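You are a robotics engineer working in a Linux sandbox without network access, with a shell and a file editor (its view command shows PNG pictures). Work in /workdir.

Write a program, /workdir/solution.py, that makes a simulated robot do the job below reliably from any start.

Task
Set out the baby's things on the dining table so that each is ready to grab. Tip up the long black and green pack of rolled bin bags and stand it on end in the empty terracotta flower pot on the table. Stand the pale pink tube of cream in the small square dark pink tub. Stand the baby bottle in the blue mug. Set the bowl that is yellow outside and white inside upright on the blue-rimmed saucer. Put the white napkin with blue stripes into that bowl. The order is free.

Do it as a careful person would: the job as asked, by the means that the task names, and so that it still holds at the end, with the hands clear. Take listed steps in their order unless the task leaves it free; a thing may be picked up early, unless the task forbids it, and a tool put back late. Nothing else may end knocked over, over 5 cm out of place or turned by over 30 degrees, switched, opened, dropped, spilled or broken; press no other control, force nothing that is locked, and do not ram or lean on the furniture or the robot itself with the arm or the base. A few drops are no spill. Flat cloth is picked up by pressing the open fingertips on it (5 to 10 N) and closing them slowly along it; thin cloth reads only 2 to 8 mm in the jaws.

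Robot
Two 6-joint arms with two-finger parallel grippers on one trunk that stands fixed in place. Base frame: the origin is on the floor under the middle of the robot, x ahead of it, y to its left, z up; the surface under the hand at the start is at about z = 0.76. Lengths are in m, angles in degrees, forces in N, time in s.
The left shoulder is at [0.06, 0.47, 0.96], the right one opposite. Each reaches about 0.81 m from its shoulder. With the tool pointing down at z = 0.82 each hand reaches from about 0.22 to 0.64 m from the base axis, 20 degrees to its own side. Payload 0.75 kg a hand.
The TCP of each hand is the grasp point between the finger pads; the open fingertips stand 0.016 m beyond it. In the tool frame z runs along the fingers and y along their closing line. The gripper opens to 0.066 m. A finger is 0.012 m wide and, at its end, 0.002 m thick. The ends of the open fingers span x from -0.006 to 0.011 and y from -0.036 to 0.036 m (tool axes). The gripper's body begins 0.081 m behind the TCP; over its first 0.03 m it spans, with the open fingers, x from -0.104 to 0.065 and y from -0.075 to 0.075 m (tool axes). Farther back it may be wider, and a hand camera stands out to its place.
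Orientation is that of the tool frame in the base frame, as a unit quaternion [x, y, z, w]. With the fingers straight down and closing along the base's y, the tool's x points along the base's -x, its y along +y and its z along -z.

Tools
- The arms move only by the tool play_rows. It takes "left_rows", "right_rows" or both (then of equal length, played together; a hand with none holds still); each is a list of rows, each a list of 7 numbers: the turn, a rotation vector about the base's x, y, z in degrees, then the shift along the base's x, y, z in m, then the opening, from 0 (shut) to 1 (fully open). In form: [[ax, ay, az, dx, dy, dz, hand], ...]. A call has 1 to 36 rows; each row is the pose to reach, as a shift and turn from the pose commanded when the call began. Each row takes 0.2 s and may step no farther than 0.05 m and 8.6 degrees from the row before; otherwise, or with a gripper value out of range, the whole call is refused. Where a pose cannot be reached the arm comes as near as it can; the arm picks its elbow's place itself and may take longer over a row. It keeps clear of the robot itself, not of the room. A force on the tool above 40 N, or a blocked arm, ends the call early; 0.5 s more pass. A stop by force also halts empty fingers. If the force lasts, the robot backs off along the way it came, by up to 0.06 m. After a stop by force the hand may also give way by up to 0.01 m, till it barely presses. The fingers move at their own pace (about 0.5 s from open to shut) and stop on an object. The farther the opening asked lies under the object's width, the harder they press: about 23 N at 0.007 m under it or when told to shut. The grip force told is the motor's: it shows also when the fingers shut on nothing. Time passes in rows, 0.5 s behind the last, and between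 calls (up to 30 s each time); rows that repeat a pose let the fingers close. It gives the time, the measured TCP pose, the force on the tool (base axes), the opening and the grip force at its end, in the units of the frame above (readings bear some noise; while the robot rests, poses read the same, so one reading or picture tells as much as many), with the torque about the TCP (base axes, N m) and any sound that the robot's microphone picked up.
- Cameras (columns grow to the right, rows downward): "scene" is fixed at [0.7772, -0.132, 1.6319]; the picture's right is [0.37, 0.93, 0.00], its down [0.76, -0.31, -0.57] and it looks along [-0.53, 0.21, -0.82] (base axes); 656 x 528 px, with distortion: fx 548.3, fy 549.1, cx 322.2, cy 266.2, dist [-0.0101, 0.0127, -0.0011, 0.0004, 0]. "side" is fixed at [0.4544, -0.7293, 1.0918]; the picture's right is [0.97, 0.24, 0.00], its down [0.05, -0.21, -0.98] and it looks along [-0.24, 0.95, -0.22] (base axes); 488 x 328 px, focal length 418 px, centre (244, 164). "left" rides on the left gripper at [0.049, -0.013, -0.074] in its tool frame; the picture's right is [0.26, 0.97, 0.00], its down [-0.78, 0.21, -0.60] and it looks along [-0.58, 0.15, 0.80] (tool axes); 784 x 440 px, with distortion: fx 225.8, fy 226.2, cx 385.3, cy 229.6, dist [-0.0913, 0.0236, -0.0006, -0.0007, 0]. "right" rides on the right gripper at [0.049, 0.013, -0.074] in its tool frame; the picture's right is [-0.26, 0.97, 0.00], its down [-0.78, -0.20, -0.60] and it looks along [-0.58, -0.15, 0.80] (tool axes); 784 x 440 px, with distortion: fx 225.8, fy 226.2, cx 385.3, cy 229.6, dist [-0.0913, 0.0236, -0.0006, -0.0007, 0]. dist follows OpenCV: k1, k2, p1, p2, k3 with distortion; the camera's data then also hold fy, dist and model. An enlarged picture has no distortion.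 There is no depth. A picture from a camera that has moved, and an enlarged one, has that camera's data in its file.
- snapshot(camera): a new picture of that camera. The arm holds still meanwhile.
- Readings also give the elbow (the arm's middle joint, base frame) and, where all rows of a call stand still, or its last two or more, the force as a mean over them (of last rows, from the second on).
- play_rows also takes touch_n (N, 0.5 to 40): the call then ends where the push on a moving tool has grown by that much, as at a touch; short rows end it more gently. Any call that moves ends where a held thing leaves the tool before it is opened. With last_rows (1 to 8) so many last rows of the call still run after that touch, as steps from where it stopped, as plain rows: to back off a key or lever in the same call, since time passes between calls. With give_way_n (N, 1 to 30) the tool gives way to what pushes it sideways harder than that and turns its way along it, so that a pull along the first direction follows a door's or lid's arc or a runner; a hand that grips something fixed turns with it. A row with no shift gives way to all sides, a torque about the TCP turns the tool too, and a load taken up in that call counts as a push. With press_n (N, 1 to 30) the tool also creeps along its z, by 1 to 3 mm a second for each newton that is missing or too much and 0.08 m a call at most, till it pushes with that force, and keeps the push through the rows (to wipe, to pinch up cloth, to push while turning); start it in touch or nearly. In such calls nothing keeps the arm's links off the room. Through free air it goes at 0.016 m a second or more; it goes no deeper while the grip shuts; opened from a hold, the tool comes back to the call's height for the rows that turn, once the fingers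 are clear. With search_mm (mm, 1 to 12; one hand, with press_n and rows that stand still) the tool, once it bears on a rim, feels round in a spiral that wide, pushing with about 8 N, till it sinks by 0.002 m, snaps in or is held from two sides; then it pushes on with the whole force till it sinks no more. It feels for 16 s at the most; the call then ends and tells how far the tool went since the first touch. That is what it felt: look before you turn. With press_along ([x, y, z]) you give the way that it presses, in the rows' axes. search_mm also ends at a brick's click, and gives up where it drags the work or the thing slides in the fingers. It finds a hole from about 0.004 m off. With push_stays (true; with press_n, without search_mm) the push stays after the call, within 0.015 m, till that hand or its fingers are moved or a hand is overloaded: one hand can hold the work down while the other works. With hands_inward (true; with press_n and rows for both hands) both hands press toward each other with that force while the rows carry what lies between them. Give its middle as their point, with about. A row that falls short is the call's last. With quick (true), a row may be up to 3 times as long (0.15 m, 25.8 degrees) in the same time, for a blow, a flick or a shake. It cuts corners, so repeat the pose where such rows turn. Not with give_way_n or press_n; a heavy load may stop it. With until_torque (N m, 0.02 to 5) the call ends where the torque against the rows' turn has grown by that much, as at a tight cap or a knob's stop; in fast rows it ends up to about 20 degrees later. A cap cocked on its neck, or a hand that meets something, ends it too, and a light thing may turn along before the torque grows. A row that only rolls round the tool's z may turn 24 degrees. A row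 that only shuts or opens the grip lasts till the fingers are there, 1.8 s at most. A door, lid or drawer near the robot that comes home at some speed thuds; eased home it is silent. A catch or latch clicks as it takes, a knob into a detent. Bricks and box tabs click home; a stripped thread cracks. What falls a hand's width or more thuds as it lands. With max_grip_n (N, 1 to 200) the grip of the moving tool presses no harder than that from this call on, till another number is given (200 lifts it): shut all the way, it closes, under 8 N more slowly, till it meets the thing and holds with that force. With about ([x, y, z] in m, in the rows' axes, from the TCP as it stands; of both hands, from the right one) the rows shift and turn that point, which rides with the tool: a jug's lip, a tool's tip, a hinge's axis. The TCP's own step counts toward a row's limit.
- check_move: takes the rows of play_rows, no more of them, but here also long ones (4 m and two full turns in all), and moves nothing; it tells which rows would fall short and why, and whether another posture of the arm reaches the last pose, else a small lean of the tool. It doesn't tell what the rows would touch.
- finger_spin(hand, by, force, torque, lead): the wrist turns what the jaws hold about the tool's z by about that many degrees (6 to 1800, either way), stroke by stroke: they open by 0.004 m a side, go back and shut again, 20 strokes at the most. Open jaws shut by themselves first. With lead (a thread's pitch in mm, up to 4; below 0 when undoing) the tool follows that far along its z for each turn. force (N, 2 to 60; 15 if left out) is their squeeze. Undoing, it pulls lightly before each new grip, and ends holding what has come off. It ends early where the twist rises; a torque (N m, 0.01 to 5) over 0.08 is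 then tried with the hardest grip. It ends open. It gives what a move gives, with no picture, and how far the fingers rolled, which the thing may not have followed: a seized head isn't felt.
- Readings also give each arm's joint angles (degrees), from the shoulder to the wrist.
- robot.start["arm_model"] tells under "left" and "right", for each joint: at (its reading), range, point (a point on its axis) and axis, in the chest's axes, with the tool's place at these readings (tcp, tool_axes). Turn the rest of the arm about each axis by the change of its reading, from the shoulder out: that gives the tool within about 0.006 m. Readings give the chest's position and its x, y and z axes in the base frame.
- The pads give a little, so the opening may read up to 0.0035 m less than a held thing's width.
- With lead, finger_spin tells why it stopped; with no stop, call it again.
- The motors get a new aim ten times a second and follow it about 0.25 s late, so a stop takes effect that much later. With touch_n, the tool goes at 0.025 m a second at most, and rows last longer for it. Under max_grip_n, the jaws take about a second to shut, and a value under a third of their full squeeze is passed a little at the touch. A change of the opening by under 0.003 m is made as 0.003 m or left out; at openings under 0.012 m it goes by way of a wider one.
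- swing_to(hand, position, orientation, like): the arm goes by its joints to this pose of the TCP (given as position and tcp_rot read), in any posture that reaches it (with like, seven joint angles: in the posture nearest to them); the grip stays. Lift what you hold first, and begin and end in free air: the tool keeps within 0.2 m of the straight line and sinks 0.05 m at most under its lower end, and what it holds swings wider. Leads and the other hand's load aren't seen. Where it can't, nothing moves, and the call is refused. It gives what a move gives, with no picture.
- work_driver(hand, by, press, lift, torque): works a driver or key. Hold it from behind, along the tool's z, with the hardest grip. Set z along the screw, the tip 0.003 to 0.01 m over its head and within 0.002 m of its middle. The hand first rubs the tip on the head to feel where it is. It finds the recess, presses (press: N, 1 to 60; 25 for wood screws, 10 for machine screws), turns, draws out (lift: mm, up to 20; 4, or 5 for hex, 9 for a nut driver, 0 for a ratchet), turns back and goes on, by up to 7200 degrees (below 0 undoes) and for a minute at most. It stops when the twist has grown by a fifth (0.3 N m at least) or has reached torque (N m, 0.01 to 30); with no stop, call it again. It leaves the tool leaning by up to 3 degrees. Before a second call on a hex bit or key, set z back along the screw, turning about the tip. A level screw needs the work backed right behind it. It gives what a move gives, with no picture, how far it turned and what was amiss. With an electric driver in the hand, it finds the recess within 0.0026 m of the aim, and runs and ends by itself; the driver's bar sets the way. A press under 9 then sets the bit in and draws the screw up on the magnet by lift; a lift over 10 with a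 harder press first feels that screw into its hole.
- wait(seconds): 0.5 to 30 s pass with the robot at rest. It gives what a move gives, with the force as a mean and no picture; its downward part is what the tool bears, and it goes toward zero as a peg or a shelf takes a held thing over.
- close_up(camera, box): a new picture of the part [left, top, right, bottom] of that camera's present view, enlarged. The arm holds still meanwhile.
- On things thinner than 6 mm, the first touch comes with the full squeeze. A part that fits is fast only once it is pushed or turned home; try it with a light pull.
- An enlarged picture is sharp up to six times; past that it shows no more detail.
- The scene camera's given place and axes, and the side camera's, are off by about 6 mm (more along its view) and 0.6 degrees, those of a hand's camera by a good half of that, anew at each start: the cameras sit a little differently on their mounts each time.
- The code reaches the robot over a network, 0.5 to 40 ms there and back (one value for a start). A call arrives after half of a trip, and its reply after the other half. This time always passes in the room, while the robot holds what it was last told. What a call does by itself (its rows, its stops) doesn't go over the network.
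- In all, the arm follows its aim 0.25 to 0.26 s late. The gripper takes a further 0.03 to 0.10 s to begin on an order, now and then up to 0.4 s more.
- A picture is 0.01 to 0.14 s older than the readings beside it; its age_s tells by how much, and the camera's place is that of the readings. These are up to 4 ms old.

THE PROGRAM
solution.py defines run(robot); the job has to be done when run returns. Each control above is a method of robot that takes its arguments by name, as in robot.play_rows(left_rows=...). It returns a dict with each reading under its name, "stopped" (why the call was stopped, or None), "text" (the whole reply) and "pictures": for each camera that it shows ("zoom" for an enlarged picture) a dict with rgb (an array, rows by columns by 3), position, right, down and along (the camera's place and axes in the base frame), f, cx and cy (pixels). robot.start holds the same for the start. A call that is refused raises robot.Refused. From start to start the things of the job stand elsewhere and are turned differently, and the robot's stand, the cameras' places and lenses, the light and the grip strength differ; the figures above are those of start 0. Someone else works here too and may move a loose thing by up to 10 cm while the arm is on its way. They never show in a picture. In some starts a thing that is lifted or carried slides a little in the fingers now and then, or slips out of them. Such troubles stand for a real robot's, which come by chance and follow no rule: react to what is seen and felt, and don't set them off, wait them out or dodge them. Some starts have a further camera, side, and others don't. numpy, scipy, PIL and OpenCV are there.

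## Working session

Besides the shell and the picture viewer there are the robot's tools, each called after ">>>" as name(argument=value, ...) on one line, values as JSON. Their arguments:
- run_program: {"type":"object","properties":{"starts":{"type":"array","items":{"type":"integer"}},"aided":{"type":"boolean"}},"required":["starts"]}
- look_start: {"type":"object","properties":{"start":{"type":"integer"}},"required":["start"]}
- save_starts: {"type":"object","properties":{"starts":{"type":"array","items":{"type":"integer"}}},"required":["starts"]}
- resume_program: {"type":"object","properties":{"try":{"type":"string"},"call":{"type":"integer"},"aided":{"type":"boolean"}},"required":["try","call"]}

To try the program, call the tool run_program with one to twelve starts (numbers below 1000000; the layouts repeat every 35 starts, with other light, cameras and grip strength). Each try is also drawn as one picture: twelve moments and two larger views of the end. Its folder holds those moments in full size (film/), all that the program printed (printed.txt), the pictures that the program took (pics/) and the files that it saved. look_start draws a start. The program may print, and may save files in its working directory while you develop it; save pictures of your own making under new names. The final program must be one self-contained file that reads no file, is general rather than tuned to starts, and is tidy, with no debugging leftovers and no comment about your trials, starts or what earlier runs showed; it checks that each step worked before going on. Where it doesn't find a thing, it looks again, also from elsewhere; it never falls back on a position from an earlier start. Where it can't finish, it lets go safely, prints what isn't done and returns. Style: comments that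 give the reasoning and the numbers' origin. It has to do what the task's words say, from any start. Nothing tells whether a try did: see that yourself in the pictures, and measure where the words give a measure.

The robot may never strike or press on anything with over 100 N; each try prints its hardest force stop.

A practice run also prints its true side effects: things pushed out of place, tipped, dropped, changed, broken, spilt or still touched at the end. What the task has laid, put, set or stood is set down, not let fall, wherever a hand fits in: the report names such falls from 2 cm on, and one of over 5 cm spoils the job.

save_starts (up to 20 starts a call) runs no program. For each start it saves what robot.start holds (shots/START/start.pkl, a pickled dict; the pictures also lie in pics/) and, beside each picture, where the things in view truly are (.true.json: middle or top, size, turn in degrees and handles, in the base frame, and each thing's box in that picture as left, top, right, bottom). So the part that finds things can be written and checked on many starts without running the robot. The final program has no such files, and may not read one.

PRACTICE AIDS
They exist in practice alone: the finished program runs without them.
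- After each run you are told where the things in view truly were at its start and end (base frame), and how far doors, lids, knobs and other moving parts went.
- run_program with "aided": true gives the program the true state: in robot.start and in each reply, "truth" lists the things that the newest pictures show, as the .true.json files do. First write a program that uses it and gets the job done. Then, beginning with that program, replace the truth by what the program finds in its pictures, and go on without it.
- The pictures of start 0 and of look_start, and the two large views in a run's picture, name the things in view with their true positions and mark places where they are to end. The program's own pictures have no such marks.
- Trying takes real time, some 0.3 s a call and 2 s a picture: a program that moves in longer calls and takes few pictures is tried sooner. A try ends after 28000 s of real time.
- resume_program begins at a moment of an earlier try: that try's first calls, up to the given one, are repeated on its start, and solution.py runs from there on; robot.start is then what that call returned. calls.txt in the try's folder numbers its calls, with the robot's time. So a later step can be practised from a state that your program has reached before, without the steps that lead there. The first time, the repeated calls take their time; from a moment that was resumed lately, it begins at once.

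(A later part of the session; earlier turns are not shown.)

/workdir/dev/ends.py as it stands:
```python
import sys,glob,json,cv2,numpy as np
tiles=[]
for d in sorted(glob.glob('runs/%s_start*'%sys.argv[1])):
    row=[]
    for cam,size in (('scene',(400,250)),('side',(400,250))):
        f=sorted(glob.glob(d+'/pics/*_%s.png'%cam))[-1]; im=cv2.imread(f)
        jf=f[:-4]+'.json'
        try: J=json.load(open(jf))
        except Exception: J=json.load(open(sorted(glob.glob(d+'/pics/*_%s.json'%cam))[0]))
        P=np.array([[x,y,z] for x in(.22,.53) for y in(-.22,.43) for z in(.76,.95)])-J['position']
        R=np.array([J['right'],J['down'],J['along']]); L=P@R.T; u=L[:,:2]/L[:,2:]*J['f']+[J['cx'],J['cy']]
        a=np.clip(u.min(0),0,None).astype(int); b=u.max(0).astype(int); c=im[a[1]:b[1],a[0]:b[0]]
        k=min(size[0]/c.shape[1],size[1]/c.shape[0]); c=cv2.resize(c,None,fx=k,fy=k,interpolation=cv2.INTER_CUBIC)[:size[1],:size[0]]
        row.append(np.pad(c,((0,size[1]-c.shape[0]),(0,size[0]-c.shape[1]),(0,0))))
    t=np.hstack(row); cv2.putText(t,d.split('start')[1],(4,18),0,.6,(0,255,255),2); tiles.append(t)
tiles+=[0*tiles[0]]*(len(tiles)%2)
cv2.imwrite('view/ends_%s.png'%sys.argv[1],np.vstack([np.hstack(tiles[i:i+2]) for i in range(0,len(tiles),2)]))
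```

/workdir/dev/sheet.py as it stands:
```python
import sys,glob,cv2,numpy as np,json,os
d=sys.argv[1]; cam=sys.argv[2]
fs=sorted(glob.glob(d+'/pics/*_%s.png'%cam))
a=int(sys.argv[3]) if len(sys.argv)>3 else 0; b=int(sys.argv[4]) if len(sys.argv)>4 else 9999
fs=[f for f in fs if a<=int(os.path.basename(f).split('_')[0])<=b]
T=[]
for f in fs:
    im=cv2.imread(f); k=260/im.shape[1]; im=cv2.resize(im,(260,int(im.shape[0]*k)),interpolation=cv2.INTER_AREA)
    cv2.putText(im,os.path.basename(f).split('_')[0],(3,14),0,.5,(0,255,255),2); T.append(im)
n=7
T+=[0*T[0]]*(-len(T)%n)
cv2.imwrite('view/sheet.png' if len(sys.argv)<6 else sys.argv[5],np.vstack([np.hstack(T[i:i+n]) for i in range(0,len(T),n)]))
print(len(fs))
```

View /workdir/view/s119.png

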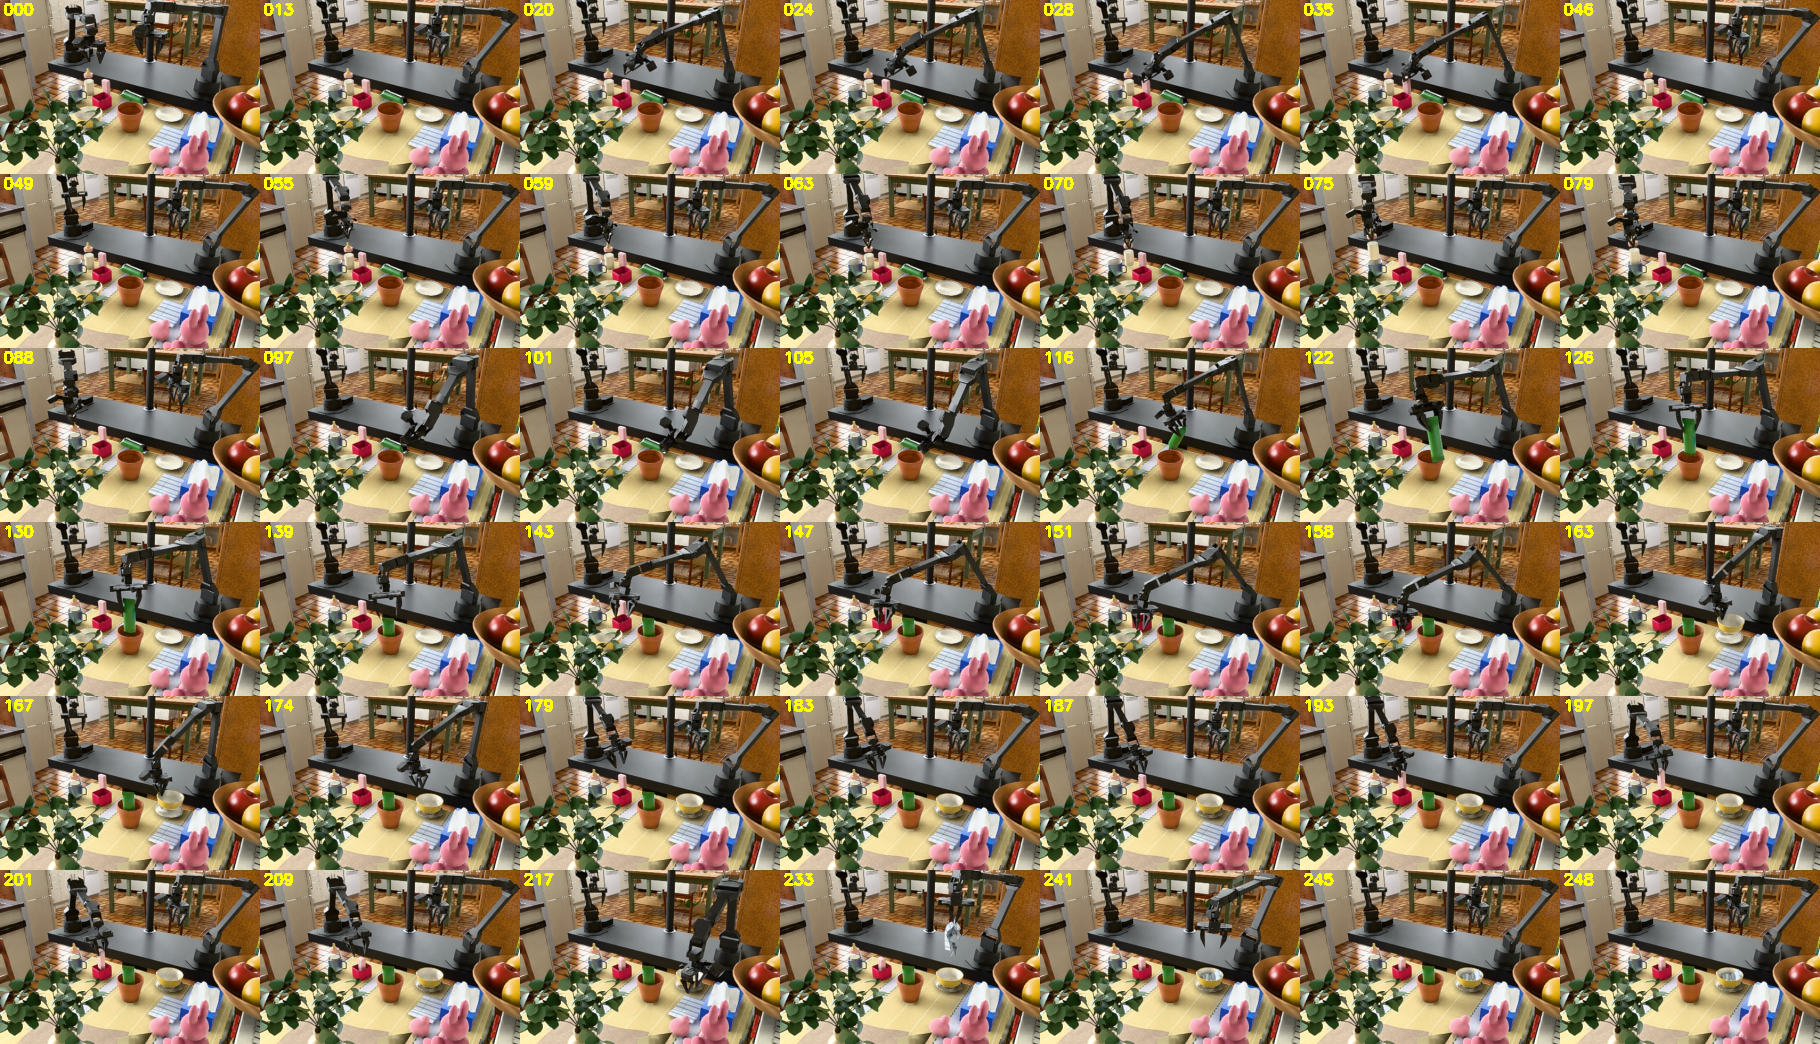

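View /workdir/view/s128.png

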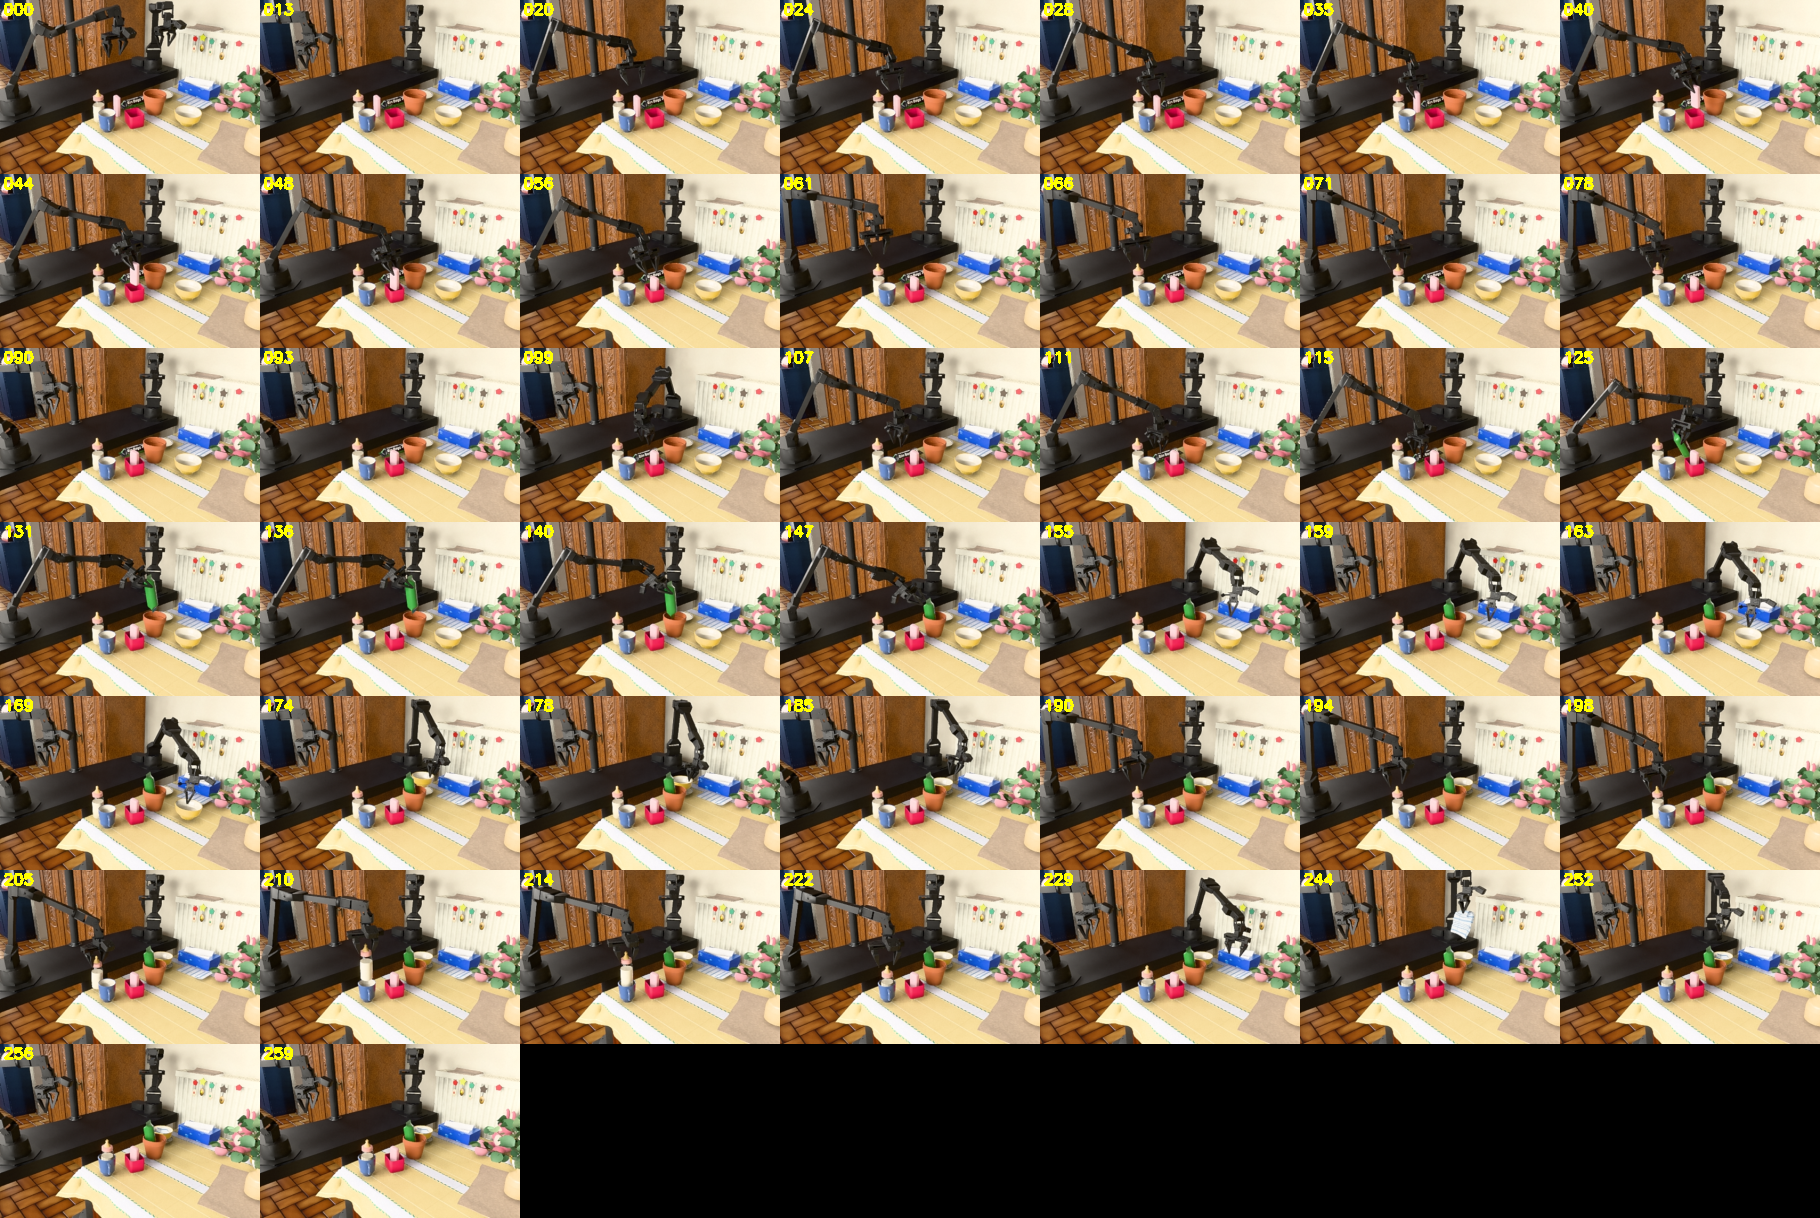

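>>> run_program(starts=[129,130,131,132,133,134,135,136,137,138,139])

```text
start 129: the program ran to its end; ended at 267 s after 196 calls; force stops 0; side effects: none; picture: runs/036_start129/film.png
truly, at the start (base frame, m): roll of bin bags middle [0.279, 0.11, 0.786], turned -90.0 degrees; flower pot top [0.385, 0.125, 0.767], turned -3.0 degrees; hand cream tube middle [0.306, -0.038, 0.815], turned 150.0 degrees; pink caddy top [0.402, -0.018, 0.764], turned 63.0 degrees; baby bottle middle [0.282, -0.135, 0.842], turned 19.0 degrees; tea mug top [0.484, -0.164, 0.765], turned 82.0 degrees; breakfast bowl middle [0.596, 0.062, 0.793], turned -116.0 degrees; saucer middle [0.32, 0.3, 0.769], turned -90.0 degrees; napkin middle [0.481, 0.371, 0.762], its own corners [[0.397, 0.42, 0.76], [0.397, 0.42, 0.761], [0.396, 0.419, 0.761], [0.397, 0.42, 0.761]], 28% lying open; flower pot middle [0.385, 0.125, 0.814], turned -3.0 degrees; sponge caddy middle [0.402, -0.018, 0.792], turned 63.0 degrees; tea mug middle [0.486, -0.15, 0.805], turned 82.0 degrees; tissue middle [0.425, 0.495, 0.837], its own corners [[0.336, 0.538, 0.828], [0.346, 0.431, 0.837], [0.514, 0.453, 0.828], [0.505, 0.558, 0.836]], 84% lying open; tissue box middle [0.425, 0.495, 0.794], turned -90.0 degrees; pompom toy middle [0.634, 0.391, 0.79]; charm magnet middle [0.39, 0.644, 1.023], turned 0.0 degrees
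truly, at the end (base frame, m): roll of bin bags middle [0.393, 0.106, 0.861], turned -56.0 degrees; flower pot top [0.385, 0.125, 0.767], turned -3.0 degrees; hand cream tube middle [0.405, -0.018, 0.819], turned 167.0 degrees; pink caddy top [0.402, -0.018, 0.764], turned 63.0 degrees; baby bottle middle [0.485, -0.162, 0.854], turned 1.0 degrees; tea mug top [0.484, -0.164, 0.765], turned 83.0 degrees; breakfast bowl middle [0.322, 0.299, 0.8], turned -71.0 degrees; saucer middle [0.32, 0.3, 0.769], turned -90.0 degrees; napkin middle [0.319, 0.309, 0.79], its own corners [[0.322, 0.356, 0.824], [0.342, 0.327, 0.782], [0.353, 0.345, 0.831], [0.354, 0.337, 0.831]], 11% lying open; charm magnet middle [0.27, 0.644, 1.023], turned 0.0 degrees; charm magnet middle [0.325, 0.644, 1.042], turned 0.0 degrees; tissue middle [0.425, 0.495, 0.837], its own corners [[0.336, 0.538, 0.828], [0.346, 0.431, 0.837], [0.514, 0.453, 0.828], [0.505, 0.558, 0.836]], 84% lying open; flower pot middle [0.385, 0.125, 0.814], turned -3.0 degrees; charm magnet middle [0.39, 0.644, 1.023], turned 0.0 degrees; tea towel middle [0.288, 0.706, 1.124], its own corners [[0.189, 0.643, 1.121], [0.196, 0.643, 1.123], [0.194, 0.645, 1.123], [0.193, 0.656, 1.126]], 27% lying open; tissue box middle [0.425, 0.495, 0.794], turned -90.0 degrees
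All five things are set out.

start 130: the program ran to its end; ended at 264 s after 196 calls; force stops 0; side effects: none; picture: runs/036_start130/film.png
truly, at the start (base frame, m): roll of bin bags middle [0.279, 0.11, 0.786], turned -90.0 degrees; flower pot top [0.52, 0.178, 0.767], turned -172.0 degrees; hand cream tube middle [0.283, -0.091, 0.815], turned 32.0 degrees; pink caddy top [0.395, 0.008, 0.764], turned 111.0 degrees; baby bottle middle [0.332, -0.192, 0.842], turned 161.0 degrees; tea mug top [0.507, -0.112, 0.765], turned -68.0 degrees; breakfast bowl middle [0.561, 0.023, 0.793], turned 175.0 degrees; saucer middle [0.314, 0.334, 0.769], turned -168.0 degrees; napkin middle [0.481, 0.371, 0.762], its own corners [[0.397, 0.42, 0.76], [0.397, 0.42, 0.761], [0.396, 0.419, 0.761], [0.397, 0.42, 0.761]], 28% lying open; sponge caddy middle [0.395, 0.008, 0.792], turned 111.0 degrees; tea mug middle [0.512, -0.125, 0.805], turned -68.0 degrees; flower pot middle [0.52, 0.178, 0.814], turned -172.0 degrees; tissue middle [0.425, 0.495, 0.837], its own corners [[0.336, 0.538, 0.828], [0.346, 0.431, 0.837], [0.514, 0.453, 0.828], [0.504, 0.558, 0.836]], 84% lying open
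truly, at the end (base frame, m): roll of bin bags middle [0.499, 0.168, 0.86], turned 17.0 degrees; flower pot top [0.519, 0.179, 0.767], turned -170.0 degrees; hand cream tube middle [0.395, 0.011, 0.819], turned 33.0 degrees; pink caddy top [0.395, 0.008, 0.764], turned 111.0 degrees; baby bottle middle [0.508, -0.112, 0.854], turned 151.0 degrees; tea mug top [0.507, -0.112, 0.765], turned -68.0 degrees; breakfast bowl middle [0.314, 0.333, 0.8], turned -55.0 degrees; saucer middle [0.314, 0.334, 0.769], turned -168.0 degrees; napkin middle [0.315, 0.334, 0.791], its own corners [[0.318, 0.347, 0.774], [0.303, 0.36, 0.774], [0.273, 0.36, 0.802], [0.308, 0.377, 0.839]], 11% lying open; charm magnet middle [0.27, 0.644, 1.023], turned 0.0 degrees; charm magnet middle [0.325, 0.644, 1.042], turned 0.0 degrees; tissue middle [0.425, 0.495, 0.837], its own corners [[0.336, 0.538, 0.828], [0.346, 0.431, 0.837], [0.514, 0.453, 0.828], [0.504, 0.558, 0.836]], 84% lying open; charm magnet middle [0.39, 0.644, 1.023], turned 0.0 degrees; tea towel middle [0.288, 0.706, 1.124], its own corners [[0.189, 0.643, 1.121], [0.196, 0.643, 1.123], [0.194, 0.645, 1.123], [0.193, 0.656, 1.126]], 27% lying open; tissue box middle [0.425, 0.495, 0.794], turned -90.0 degrees; charm magnet middle [0.47, 0.644, 1.017], turned 0.0 degrees
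All five things are set out.

start 131: the program ran to its end; ended at 528 s after 358 calls; force stops 0; side effects: none; picture: runs/036_start131/film.png
truly, at the start (base frame, m): roll of bin bags middle [0.277, 0.098, 0.786], turned -92.0 degrees; flower pot top [0.388, 0.122, 0.767], turned -8.0 degrees; hand cream tube middle [0.335, -0.142, 0.815], turned -1.0 degrees; pink caddy top [0.414, -0.041, 0.764], turned -175.0 degrees; baby bottle middle [0.306, -0.206, 0.842], turned 36.0 degrees; tea mug top [0.46, -0.207, 0.765], turned 97.0 degrees; breakfast bowl middle [0.547, -0.009, 0.793], turned 84.0 degrees; saucer middle [0.32, 0.3, 0.769], turned -90.0 degrees; napkin middle [0.481, 0.371, 0.762], its own corners [[0.397, 0.42, 0.76], [0.397, 0.42, 0.761], [0.396, 0.419, 0.761], [0.397, 0.42, 0.761]], 28% lying open; flower pot middle [0.388, 0.122, 0.814], turned -8.0 degrees; tea mug middle [0.458, -0.193, 0.805], turned 97.0 degrees; sponge caddy middle [0.414, -0.041, 0.792], turned -175.0 degrees; tissue middle [0.425, 0.495, 0.837], its own corners [[0.336, 0.538, 0.828], [0.346, 0.431, 0.837], [0.514, 0.453, 0.828], [0.505, 0.558, 0.836]], 84% lying open; tissue box middle [0.425, 0.495, 0.794], turned -90.0 degrees
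truly, at the end (base frame, m): roll of bin bags middle [0.369, 0.132, 0.861], turned 159.0 degrees; flower pot top [0.39, 0.131, 0.767], turned -18.0 degrees; hand cream tube middle [0.415, -0.04, 0.819], turned 96.0 degrees; pink caddy top [0.414, -0.041, 0.764], turned -175.0 degrees; baby bottle middle [0.461, -0.207, 0.854], turned 52.0 degrees; tea mug top [0.46, -0.207, 0.765], turned 97.0 degrees; breakfast bowl middle [0.322, 0.299, 0.8], turned -20.0 degrees; saucer middle [0.32, 0.3, 0.769], turned -90.0 degrees; napkin middle [0.325, 0.305, 0.792], its own corners [[0.324, 0.275, 0.774], [0.35, 0.305, 0.776], [0.326, 0.331, 0.781], [0.354, 0.348, 0.833]], 12% lying open; charm magnet middle [0.27, 0.644, 1.023], turned 0.0 degrees; charm magnet middle [0.325, 0.644, 1.042], turned 0.0 degrees; flower pot middle [0.39, 0.131, 0.814], turned -18.0 degrees; tissue middle [0.425, 0.495, 0.837], its own corners [[0.336, 0.538, 0.828], [0.346, 0.431, 0.837], [0.514, 0.453, 0.828], [0.505, 0.558, 0.836]], 84% lying open; charm magnet middle [0.39, 0.644, 1.023], turned 0.0 degrees; tea towel middle [0.288, 0.706, 1.124], its own corners [[0.189, 0.643, 1.121], [0.196, 0.643, 1.123], [0.194, 0.645, 1.123], [0.193, 0.656, 1.126]], 27% lying open; tea mug middle [0.458, -0.193, 0.805], turned 97.0 degrees
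Trouble: stopped in row 5 (right hand): the held thing left the tool; the commanded pose is now the measured one
Trouble: stopped in row 6 (left hand): the held thing left the tool; the commanded pose is now the measured one
Trouble: stopped in row 26 (right hand): the held thing left the tool; the commanded pose is now the measured one
Trouble: there is no room to take the pack
Trouble: the left arm fell short
All five things are set out.

start 132: the program ran to its end; ended at 421 s after 284 calls; force stops 1, the hardest at 58 N; side effects: none; picture: runs/036_start132/film.png
truly, at the start (base frame, m): roll of bin bags middle [0.218, 0.122, 0.786], turned -90.0 degrees; flower pot top [0.372, 0.096, 0.767], turned 104.0 degrees; hand cream tube middle [0.246, -0.065, 0.815], turned 93.0 degrees; pink caddy top [0.34, -0.03, 0.764], turned -90.0 degrees; baby bottle middle [0.247, -0.143, 0.842], turned -172.0 degrees; tea mug top [0.375, -0.135, 0.765], turned -172.0 degrees; breakfast bowl middle [0.551, 0.041, 0.793], turned -59.0 degrees; saucer middle [0.27, 0.3, 0.769], turned -90.0 degrees; napkin middle [0.431, 0.371, 0.762], its own corners [[0.347, 0.42, 0.76], [0.347, 0.42, 0.761], [0.346, 0.419, 0.761], [0.347, 0.42, 0.761]], 28% lying open; tea mug middle [0.361, -0.137, 0.805], turned -172.0 degrees; sponge caddy middle [0.34, -0.03, 0.792], turned -90.0 degrees; flower pot middle [0.372, 0.096, 0.814], turned 104.0 degrees; tissue middle [0.375, 0.495, 0.837], its own corners [[0.286, 0.538, 0.828], [0.296, 0.431, 0.837], [0.464, 0.453, 0.828], [0.454, 0.558, 0.836]], 84% lying open; charm magnet middle [0.275, 0.644, 1.042], turned 0.0 degrees; charm magnet middle [0.34, 0.644, 1.023], turned 0.0 degrees; charm magnet middle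 [0.22, 0.644, 1.023], turned 0.0 degrees
truly, at the end (base frame, m): roll of bin bags middle [0.391, 0.109, 0.861], turned -142.0 degrees; flower pot top [0.372, 0.096, 0.767], turned 104.0 degrees; hand cream tube middle [0.34, -0.029, 0.819], turned 110.0 degrees; baby bottle middle [0.377, -0.135, 0.854], turned -165.0 degrees; tea mug top [0.375, -0.135, 0.765], turned -172.0 degrees; breakfast bowl middle [0.269, 0.308, 0.8], turned 97.0 degrees; saucer middle [0.27, 0.3, 0.769], turned -90.0 degrees; napkin middle [0.269, 0.309, 0.793], its own corners [[0.276, 0.346, 0.791], [0.276, 0.332, 0.774], [0.284, 0.363, 0.822], [0.27, 0.365, 0.822]], 13% lying open; charm magnet middle [0.22, 0.644, 1.023], turned 0.0 degrees; charm magnet middle [0.275, 0.644, 1.042], turned 0.0 degrees; tissue middle [0.375, 0.495, 0.837], its own corners [[0.286, 0.538, 0.828], [0.296, 0.431, 0.837], [0.464, 0.453, 0.828], [0.454, 0.558, 0.836]], 84% lying open; charm magnet middle [0.34, 0.644, 1.023], turned 0.0 degrees; tea mug middle [0.361, -0.137, 0.805], turned -172.0 degrees; tissue box middle [0.375, 0.495, 0.794], turned -90.0 degrees; flower pot middle [0.372, 0.096, 0.814], turned 104.0 degrees; tea towel middle [0.238, 0.706, 1.124], its own corners [[0.139, 0.643, 1.121], [0.146, 0.643, 1.123], [0.144, 0.645, 1.123], [0.143, 0.656, 1.126]], 27% lying open
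Trouble: stopped in row 4 (left hand): the force on the tool passed its limit at 58 N (the readings are from after the stop); the commanded pose is now the measured one
Trouble: the hand did not get to the pack
Trouble: the napkin is not in the fingers
All five things are set out.

start 133: the program ran to its end; ended at 309 s after 229 calls; force stops 0; side effects: none; picture: runs/036_start133/film.png
truly, at the start (base frame, m): roll of bin bags middle [0.279, 0.11, 0.786], turned -90.0 degrees; flower pot top [0.393, 0.12, 0.767], turned -86.0 degrees; hand cream tube middle [0.285, -0.044, 0.815], turned -53.0 degrees; pink caddy top [0.415, -0.019, 0.764], turned -92.0 degrees; baby bottle middle [0.291, -0.168, 0.842], turned 23.0 degrees; tea mug top [0.393, -0.197, 0.765], turned 25.0 degrees; breakfast bowl middle [0.567, 0.054, 0.793], turned 139.0 degrees; saucer middle [0.323, 0.342, 0.769], turned 93.0 degrees; napkin middle [0.481, 0.371, 0.762], its own corners [[0.397, 0.42, 0.76], [0.397, 0.42, 0.761], [0.396, 0.419, 0.761], [0.397, 0.42, 0.761]], 28% lying open; sponge caddy middle [0.415, -0.019, 0.792], turned -92.0 degrees; tea mug middle [0.406, -0.191, 0.805], turned 25.0 degrees; flower pot middle [0.393, 0.12, 0.814], turned -86.0 degrees; tissue middle [0.425, 0.495, 0.837], its own corners [[0.336, 0.538, 0.828], [0.346, 0.431, 0.837], [0.514, 0.453, 0.828], [0.504, 0.558, 0.836]], 84% lying open; charm magnet middle [0.325, 0.644, 1.042], turned 0.0 degrees; tissue box middle [0.425, 0.495, 0.794], turned -90.0 degrees; charm magnet middle [0.39, 0.644, 1.023], turned 0.0 degrees
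truly, at the end (base frame, m): roll of bin bags middle [0.403, 0.099, 0.861], turned -66.0 degrees; flower pot top [0.393, 0.12, 0.767], turned -86.0 degrees; hand cream tube middle [0.414, -0.019, 0.819], turned -2.0 degrees; baby bottle middle [0.394, -0.197, 0.854], turned 15.0 degrees; breakfast bowl middle [0.323, 0.341, 0.8], turned -3.0 degrees; saucer middle [0.323, 0.342, 0.769], turned 93.0 degrees; napkin middle [0.324, 0.345, 0.787], its own corners [[0.29, 0.368, 0.79], [0.304, 0.378, 0.789], [0.296, 0.386, 0.8], [0.293, 0.383, 0.801]], 9% lying open; charm magnet middle [0.27, 0.644, 1.023], turned 0.0 degrees; charm magnet middle [0.325, 0.644, 1.042], turned 0.0 degrees; tea mug middle [0.406, -0.191, 0.805], turned 24.0 degrees; tissue middle [0.425, 0.495, 0.837], its own corners [[0.336, 0.538, 0.828], [0.346, 0.431, 0.837], [0.514, 0.453, 0.828], [0.504, 0.558, 0.836]], 84% lying open; charm magnet middle [0.39, 0.644, 1.023], turned 0.0 degrees; flower pot middle [0.393, 0.12, 0.814], turned -86.0 degrees; tea towel middle [0.288, 0.706, 1.124], its own corners [[0.189, 0.643, 1.121], [0.196, 0.643, 1.123], [0.194, 0.645, 1.123], [0.193, 0.656, 1.126]], 27% lying open; tissue box middle [0.425, 0.495, 0.794], turned -90.0 degrees; charm magnet middle [0.47, 0.644, 1.017], turned 0.0 degrees
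Trouble: stopped in row 13 (left hand): the held thing left the tool; the commanded pose is now the measured one
All five things are set out.

start 134: the program ran to its end; ended at 309 s after 223 calls; force stops 0; side effects: none; picture: runs/036_start134/film.png
truly, at the start (base frame, m): roll of bin bags middle [0.229, 0.16, 0.786], turned -90.0 degrees; flower pot top [0.351, 0.183, 0.767], turned 80.0 degrees; hand cream tube middle [0.25, -0.028, 0.815], turned 22.0 degrees; pink caddy top [0.347, 0.013, 0.764], turned 116.0 degrees; baby bottle middle [0.262, -0.146, 0.842], turned -87.0 degrees; tea mug top [0.517, -0.09, 0.765], turned -3.0 degrees; breakfast bowl middle [0.555, 0.112, 0.793], turned 84.0 degrees; saucer middle [0.27, 0.35, 0.769], turned -90.0 degrees; napkin middle [0.431, 0.421, 0.762], its own corners [[0.347, 0.47, 0.76], [0.347, 0.47, 0.761], [0.346, 0.469, 0.761], [0.347, 0.47, 0.761]], 28% lying open; flower pot middle [0.351, 0.183, 0.814], turned 80.0 degrees; sponge caddy middle [0.347, 0.013, 0.792], turned 116.0 degrees; tea mug middle [0.531, -0.091, 0.805], turned -3.0 degrees; tissue middle [0.375, 0.545, 0.837], its own corners [[0.286, 0.588, 0.828], [0.296, 0.481, 0.837], [0.465, 0.503, 0.828], [0.455, 0.608, 0.836]], 84% lying open; pompom toy middle [0.584, 0.441, 0.79]; tissue box middle [0.375, 0.545, 0.794], turned -90.0 degrees; charm magnet middle [0.42, 0.694, 1.017], turned 0.0 degrees
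truly, at the end (base frame, m): roll of bin bags middle [0.36, 0.163, 0.861], turned -63.0 degrees; hand cream tube middle [0.347, 0.012, 0.819], turned 56.0 degrees; pink caddy top [0.347, 0.013, 0.764], turned 116.0 degrees; baby bottle middle [0.519, -0.091, 0.854], turned -106.0 degrees; tea mug top [0.517, -0.09, 0.765], turned -3.0 degrees; breakfast bowl middle [0.27, 0.352, 0.8], turned -35.0 degrees; saucer middle [0.27, 0.35, 0.769], turned -90.0 degrees; napkin middle [0.271, 0.36, 0.796], its own corners [[0.254, 0.375, 0.774], [0.306, 0.372, 0.788], [0.305, 0.374, 0.789], [0.278, 0.405, 0.841]], 11% lying open; flower pot middle [0.352, 0.183, 0.814], turned 79.0 degrees; tissue middle [0.375, 0.545, 0.837], its own corners [[0.286, 0.588, 0.828], [0.296, 0.481, 0.837], [0.465, 0.503, 0.828], [0.455, 0.608, 0.836]], 84% lying open; charm magnet middle [0.22, 0.694, 1.023], turned 0.0 degrees; tissue box middle [0.375, 0.545, 0.794], turned -90.0 degrees; charm magnet middle [0.34, 0.694, 1.023], turned 0.0 degrees; sponge caddy middle [0.347, 0.013, 0.792], turned 116.0 degrees; charm magnet middle [0.42, 0.694, 1.017], turned 0.0 degrees
All five things are set out.

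start 135: the program ran to its end; ended at 272 s after 199 calls; force stops 0; side effects: none; picture: runs/036_start135/film.png
truly, at the start (base frame, m): roll of bin bags middle [0.282, 0.099, 0.786], turned -84.0 degrees; flower pot top [0.417, 0.126, 0.767], turned -155.0 degrees; hand cream tube middle [0.296, -0.041, 0.815], turned -110.0 degrees; pink caddy top [0.39, -0.03, 0.764], turned -90.0 degrees; baby bottle middle [0.329, -0.154, 0.842], turned -96.0 degrees; tea mug top [0.499, -0.113, 0.765], turned -21.0 degrees; breakfast bowl middle [0.605, 0.127, 0.793], turned -8.0 degrees; saucer middle [0.32, 0.3, 0.769], turned -90.0 degrees; napkin middle [0.481, 0.371, 0.762], its own corners [[0.397, 0.42, 0.76], [0.397, 0.42, 0.761], [0.396, 0.419, 0.761], [0.397, 0.42, 0.761]], 28% lying open; sponge caddy middle [0.39, -0.03, 0.792], turned -90.0 degrees; tea mug middle [0.512, -0.118, 0.805], turned -21.0 degrees; flower pot middle [0.417, 0.126, 0.814], turned -155.0 degrees; tissue middle [0.425, 0.495, 0.837], its own corners [[0.336, 0.538, 0.828], [0.346, 0.431, 0.837], [0.514, 0.453, 0.828], [0.505, 0.558, 0.836]], 84% lying open
truly, at the end (base frame, m): roll of bin bags middle [0.409, 0.141, 0.853], turned 115.0 degrees; flower pot top [0.417, 0.126, 0.767], turned -155.0 degrees; hand cream tube middle [0.391, -0.025, 0.819], turned 142.0 degrees; pink caddy top [0.39, -0.03, 0.764], turned -90.0 degrees; baby bottle middle [0.499, -0.112, 0.854], turned -107.0 degrees; tea mug top [0.499, -0.113, 0.765], turned -21.0 degrees; breakfast bowl middle [0.319, 0.3, 0.8], turned -72.0 degrees; saucer middle [0.32, 0.3, 0.769], turned -90.0 degrees; napkin middle [0.317, 0.314, 0.792], its own corners [[0.37, 0.3, 0.798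], [0.365, 0.327, 0.808], [0.343, 0.351, 0.82], [0.322, 0.361, 0.84]], 11% lying open; charm magnet middle [0.27, 0.644, 1.023], turned 0.0 degrees; charm magnet middle [0.325, 0.644, 1.042], turned 0.0 degrees; tissue middle [0.425, 0.495, 0.837], its own corners [[0.336, 0.538, 0.828], [0.346, 0.431, 0.837], [0.514, 0.453, 0.828], [0.505, 0.558, 0.836]], 84% lying open; charm magnet middle [0.39, 0.644, 1.023], turned 0.0 degrees; flower pot middle [0.417, 0.126, 0.814], turned -155.0 degrees; tea towel middle [0.288, 0.706, 1.124], its own corners [[0.189, 0.643, 1.121], [0.196, 0.643, 1.123], [0.194, 0.645, 1.123], [0.193, 0.656, 1.126]], 27% lying open; tissue box middle [0.425, 0.495, 0.794], turned -90.0 degrees
All five things are set out.

start 136: the program ran to its end; ended at 322 s after 220 calls; force stops 0; side effects: none; picture: runs/036_start136/film.png
truly, at the start (base frame, m): roll of bin bags middle [0.229, 0.16, 0.786], turned -90.0 degrees; flower pot top [0.377, 0.192, 0.767], turned -162.0 degrees; hand cream tube middle [0.261, -0.051, 0.815], turned 163.0 degrees; pink caddy top [0.361, 0.008, 0.764], turned 113.0 degrees; baby bottle middle [0.244, -0.151, 0.842], turned -167.0 degrees; tea mug top [0.389, -0.14, 0.765], turned 177.0 degrees; breakfast bowl middle [0.542, 0.019, 0.793], turned -13.0 degrees; saucer middle [0.27, 0.35, 0.769], turned -90.0 degrees; napkin middle [0.431, 0.421, 0.762], its own corners [[0.347, 0.47, 0.76], [0.347, 0.47, 0.761], [0.346, 0.469, 0.761], [0.347, 0.47, 0.761]], 28% lying open; flower pot middle [0.377, 0.192, 0.814], turned -162.0 degrees; sponge caddy middle [0.361, 0.008, 0.792], turned 113.0 degrees; tea mug middle [0.375, -0.139, 0.805], turned 177.0 degrees; tissue middle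 [0.375, 0.545, 0.837], its own corners [[0.286, 0.588, 0.828], [0.296, 0.481, 0.837], [0.465, 0.503, 0.828], [0.455, 0.608, 0.836]], 84% lying open; pompom toy middle [0.584, 0.441, 0.79]; tissue box middle [0.375, 0.545, 0.794], turned -90.0 degrees
truly, at the end (base frame, m): roll of bin bags middle [0.388, 0.216, 0.859], turned 56.0 degrees; hand cream tube middle [0.361, 0.008, 0.819], turned 152.0 degrees; pink caddy top [0.361, 0.008, 0.764], turned 113.0 degrees; baby bottle middle [0.389, -0.139, 0.854], turned 150.0 degrees; tea mug top [0.389, -0.14, 0.765], turned 177.0 degrees; breakfast bowl middle [0.27, 0.352, 0.8], turned -89.0 degrees; saucer middle [0.27, 0.35, 0.769], turned -90.0 degrees; napkin middle [0.281, 0.353, 0.794], its own corners [[0.321, 0.371, 0.814], [0.322, 0.366, 0.815], [0.269, 0.405, 0.8], [0.276, 0.403, 0.801]], 12% lying open; flower pot middle [0.376, 0.194, 0.814], turned -165.0 degrees; charm magnet middle [0.22, 0.694, 1.023], turned 0.0 degrees; tissue middle [0.375, 0.545, 0.837], its own corners [[0.286, 0.588, 0.828], [0.296, 0.481, 0.837], [0.465, 0.503, 0.828], [0.455, 0.608, 0.836]], 84% lying open; charm magnet middle [0.275, 0.694, 1.042], turned 0.0 degrees; tea mug middle [0.375, -0.139, 0.805], turned 177.0 degrees; tissue box middle [0.375, 0.545, 0.794], turned -90.0 degrees; charm magnet middle [0.34, 0.694, 1.023], turned 0.0 degrees; tea towel middle [0.238, 0.756, 1.124], its own corners [[0.139, 0.693, 1.121], [0.146, 0.693, 1.123], [0.144, 0.695, 1.123], [0.143, 0.706, 1.126]], 27% lying open
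All five things are set out.

start 137: the program ran to its end; ended at 347 s after 244 calls; force stops 1, the hardest at 54 N; side effects: none; picture: runs/036_start137/film.png
truly, at the start (base frame, m): roll of bin bags middle [0.221, 0.173, 0.786], turned -87.0 degrees; flower pot top [0.473, 0.262, 0.767], turned -30.0 degrees; hand cream tube middle [0.337, -0.064, 0.815], turned -151.0 degrees; pink caddy top [0.371, 0.075, 0.764], turned -123.0 degrees; baby bottle middle [0.249, -0.154, 0.842], turned 36.0 degrees; tea mug top [0.507, -0.078, 0.765], turned -49.0 degrees; breakfast bowl middle [0.51, 0.096, 0.793], turned -93.0 degrees; saucer middle [0.27, 0.35, 0.769], turned -90.0 degrees; napkin middle [0.431, 0.421, 0.762], its own corners [[0.347, 0.47, 0.76], [0.347, 0.47, 0.761], [0.346, 0.469, 0.761], [0.347, 0.47, 0.761]], 28% lying open; tea mug middle [0.516, -0.089, 0.805], turned -49.0 degrees; sponge caddy middle [0.371, 0.075, 0.792], turned -123.0 degrees; flower pot middle [0.473, 0.262, 0.814], turned -30.0 degrees; tissue middle [0.375, 0.545, 0.837], its own corners [[0.286, 0.588, 0.828], [0.296, 0.481, 0.837], [0.465, 0.503, 0.828], [0.455, 0.608, 0.836]], 84% lying open; tissue box middle [0.375, 0.545, 0.794], turned -90.0 degrees; pompom toy middle [0.584, 0.441, 0.79]; charm magnet middle [0.34, 0.694, 1.023], turned 0.0 degrees
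truly, at the end (base frame, m): roll of bin bags middle [0.488, 0.245, 0.861], turned -52.0 degrees; flower pot top [0.473, 0.262, 0.767], turned -30.0 degrees; hand cream tube middle [0.381, 0.073, 0.819], turned -81.0 degrees; pink caddy top [0.37, 0.073, 0.764], turned -123.0 degrees; baby bottle middle [0.509, -0.076, 0.854], turned 16.0 degrees; tea mug top [0.507, -0.078, 0.765], turned -49.0 degrees; breakfast bowl middle [0.272, 0.349, 0.8], turned 143.0 degrees; saucer middle [0.27, 0.35, 0.769], turned -90.0 degrees; napkin middle [0.276, 0.345, 0.79], its own corners [[0.31, 0.373, 0.792], [0.303, 0.383, 0.793], [0.303, 0.352, 0.786], [0.299, 0.385, 0.791]], 12% lying open; tissue middle [0.375, 0.545, 0.837], its own corners [[0.286, 0.588, 0.828], [0.296, 0.481, 0.837], [0.465, 0.503, 0.828], [0.455, 0.608, 0.836]], 84% lying open; flower pot middle [0.473, 0.262, 0.814], turned -30.0 degrees; tissue box middle [0.375, 0.545, 0.794], turned -90.0 degrees; charm magnet middle [0.34, 0.694, 1.023], turned 0.0 degrees; sponge caddy middle [0.37, 0.073, 0.792], turned -123.0 degrees; charm magnet middle [0.42, 0.694, 1.017], turned 0.0 degrees
Trouble: stopped in row 6 (left hand): the force on the tool passed its limit at 54 N (the readings are from after the stop); the commanded pose is now the measured one
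Trouble: the hand did not get to the pack
All five things are set out.

start 138: the program ran to its end; ended at 278 s after 198 calls; force stops 0; side effects: none; picture: runs/036_start138/film.png
truly, at the start (base frame, m): roll of bin bags middle [0.279, 0.16, 0.786], turned -90.0 degrees; flower pot top [0.42, 0.16, 0.767], turned -90.0 degrees; hand cream tube middle [0.315, -0.052, 0.815], turned 154.0 degrees; pink caddy top [0.416, 0.016, 0.764], turned -87.0 degrees; baby bottle middle [0.329, -0.147, 0.842], turned -119.0 degrees; tea mug top [0.458, -0.146, 0.765], turned -157.0 degrees; breakfast bowl middle [0.603, 0.169, 0.793], turned -94.0 degrees; saucer middle [0.32, 0.35, 0.769], turned -90.0 degrees; napkin middle [0.481, 0.421, 0.762], its own corners [[0.397, 0.47, 0.76], [0.397, 0.47, 0.761], [0.396, 0.469, 0.761], [0.397, 0.47, 0.761]], 28% lying open; sponge caddy middle [0.416, 0.016, 0.792], turned -87.0 degrees; tea mug middle [0.445, -0.152, 0.805], turned -157.0 degrees; flower pot middle [0.42, 0.16, 0.814], turned -90.0 degrees
truly, at the end (base frame, m): roll of bin bags middle [0.435, 0.142, 0.861], turned -61.0 degrees; hand cream tube middle [0.416, 0.015, 0.819], turned 152.0 degrees; pink caddy top [0.416, 0.016, 0.764], turned -87.0 degrees; baby bottle middle [0.459, -0.144, 0.854], turned -136.0 degrees; tea mug top [0.458, -0.146, 0.765], turned -157.0 degrees; breakfast bowl middle [0.32, 0.351, 0.8], turned -160.0 degrees; saucer middle [0.32, 0.35, 0.769], turned -90.0 degrees; napkin middle [0.309, 0.345, 0.803], its own corners [[0.306, 0.4, 0.799], [0.294, 0.389, 0.794], [0.259, 0.346, 0.854], [0.327, 0.408, 0.822]], 16% lying open; flower pot middle [0.42, 0.16, 0.814], turned -90.0 degrees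; tissue middle [0.425, 0.545, 0.837], its own corners [[0.336, 0.588, 0.828], [0.346, 0.481, 0.837], [0.515, 0.503, 0.828], [0.505, 0.608, 0.836]], 84% lying open; tea mug middle [0.445, -0.152, 0.805], turned -157.0 degrees; tissue box middle [0.425, 0.545, 0.794], turned -90.0 degrees; charm magnet middle [0.39, 0.694, 1.023], turned 0.0 degrees
All five things are set out.

start 139: the program ran to its end; ended at 380 s after 261 calls; force stops 0; side effects: none; picture: runs/036_start139/film.png
truly, at the start (base frame, m): roll of bin bags middle [0.279, 0.11, 0.786], turned -90.0 degrees; flower pot top [0.397, 0.129, 0.767], turned -24.0 degrees; hand cream tube middle [0.282, -0.029, 0.815], turned -5.0 degrees; pink caddy top [0.359, -0.048, 0.764], turned -5.0 degrees; baby bottle middle [0.289, -0.177, 0.842], turned 167.0 degrees; tea mug top [0.506, -0.113, 0.765], turned -82.0 degrees; breakfast bowl middle [0.571, 0.109, 0.793], turned -168.0 degrees; saucer middle [0.316, 0.298, 0.769], turned 174.0 degrees; napkin middle [0.481, 0.371, 0.762], its own corners [[0.397, 0.42, 0.76], [0.397, 0.42, 0.761], [0.396, 0.419, 0.761], [0.397, 0.42, 0.761]], 28% lying open; sponge caddy middle [0.359, -0.048, 0.792], turned -5.0 degrees; flower pot middle [0.397, 0.129, 0.814], turned -24.0 degrees; tea mug middle [0.508, -0.127, 0.805], turned -82.0 degrees; tissue middle [0.425, 0.495, 0.837], its own corners [[0.336, 0.538, 0.828], [0.346, 0.431, 0.837], [0.514, 0.453, 0.828], [0.505, 0.558, 0.836]], 84% lying open
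truly, at the end (base frame, m): roll of bin bags middle [0.408, 0.11, 0.861], turned -64.0 degrees; hand cream tube middle [0.359, -0.046, 0.819], turned -12.0 degrees; pink caddy top [0.362, -0.048, 0.764], turned -7.0 degrees; baby bottle middle [0.51, -0.111, 0.854], turned 143.0 degrees; tea mug top [0.506, -0.113, 0.765], turned -82.0 degrees; breakfast bowl middle [0.315, 0.298, 0.8], turned 130.0 degrees; saucer middle [0.316, 0.298, 0.769], turned 174.0 degrees; napkin middle [0.317, 0.297, 0.791], its own corners [[0.311, 0.303, 0.781], [0.336, 0.311, 0.777], [0.314, 0.355, 0.823], [0.309, 0.356, 0.828]], 13% lying open; charm magnet middle [0.27, 0.644, 1.023], turned 0.0 degrees; charm magnet middle [0.325, 0.644, 1.042], turned 0.0 degrees; tissue middle [0.425, 0.495, 0.837], its own corners [[0.336, 0.538, 0.828], [0.346, 0.431, 0.837], [0.514, 0.453, 0.828], [0.505, 0.558, 0.836]], 84% lying open; flower pot middle [0.397, 0.129, 0.814], turned -25.0 degrees; charm magnet middle [0.39, 0.644, 1.023], turned 0.0 degrees; tissue box middle [0.425, 0.495, 0.794], turned -90.0 degrees; tea towel middle [0.288, 0.706, 1.124], its own corners [[0.189, 0.643, 1.121], [0.196, 0.643, 1.123], [0.194, 0.645, 1.123], [0.193, 0.656, 1.126]], 27% lying open; sponge caddy middle [0.362, -0.048, 0.792], turned -7.0 degrees
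Trouble: stopped in row 12 (left hand): the held thing left the tool; the commanded pose is now the measured one
All five things are set out.
```

```bash
cd /workdir && python3 dev/ends.py 036 && python3 dev/sheet.py runs/036_start131 side 0 9999 view/s131.png; python3 dev/sheet.py runs/036_start132 side 0 9999 view/s132.png; python3 dev/sheet.py runs/036_start137 side 0 9999 view/s137.png
```

```text
66
51
46
```

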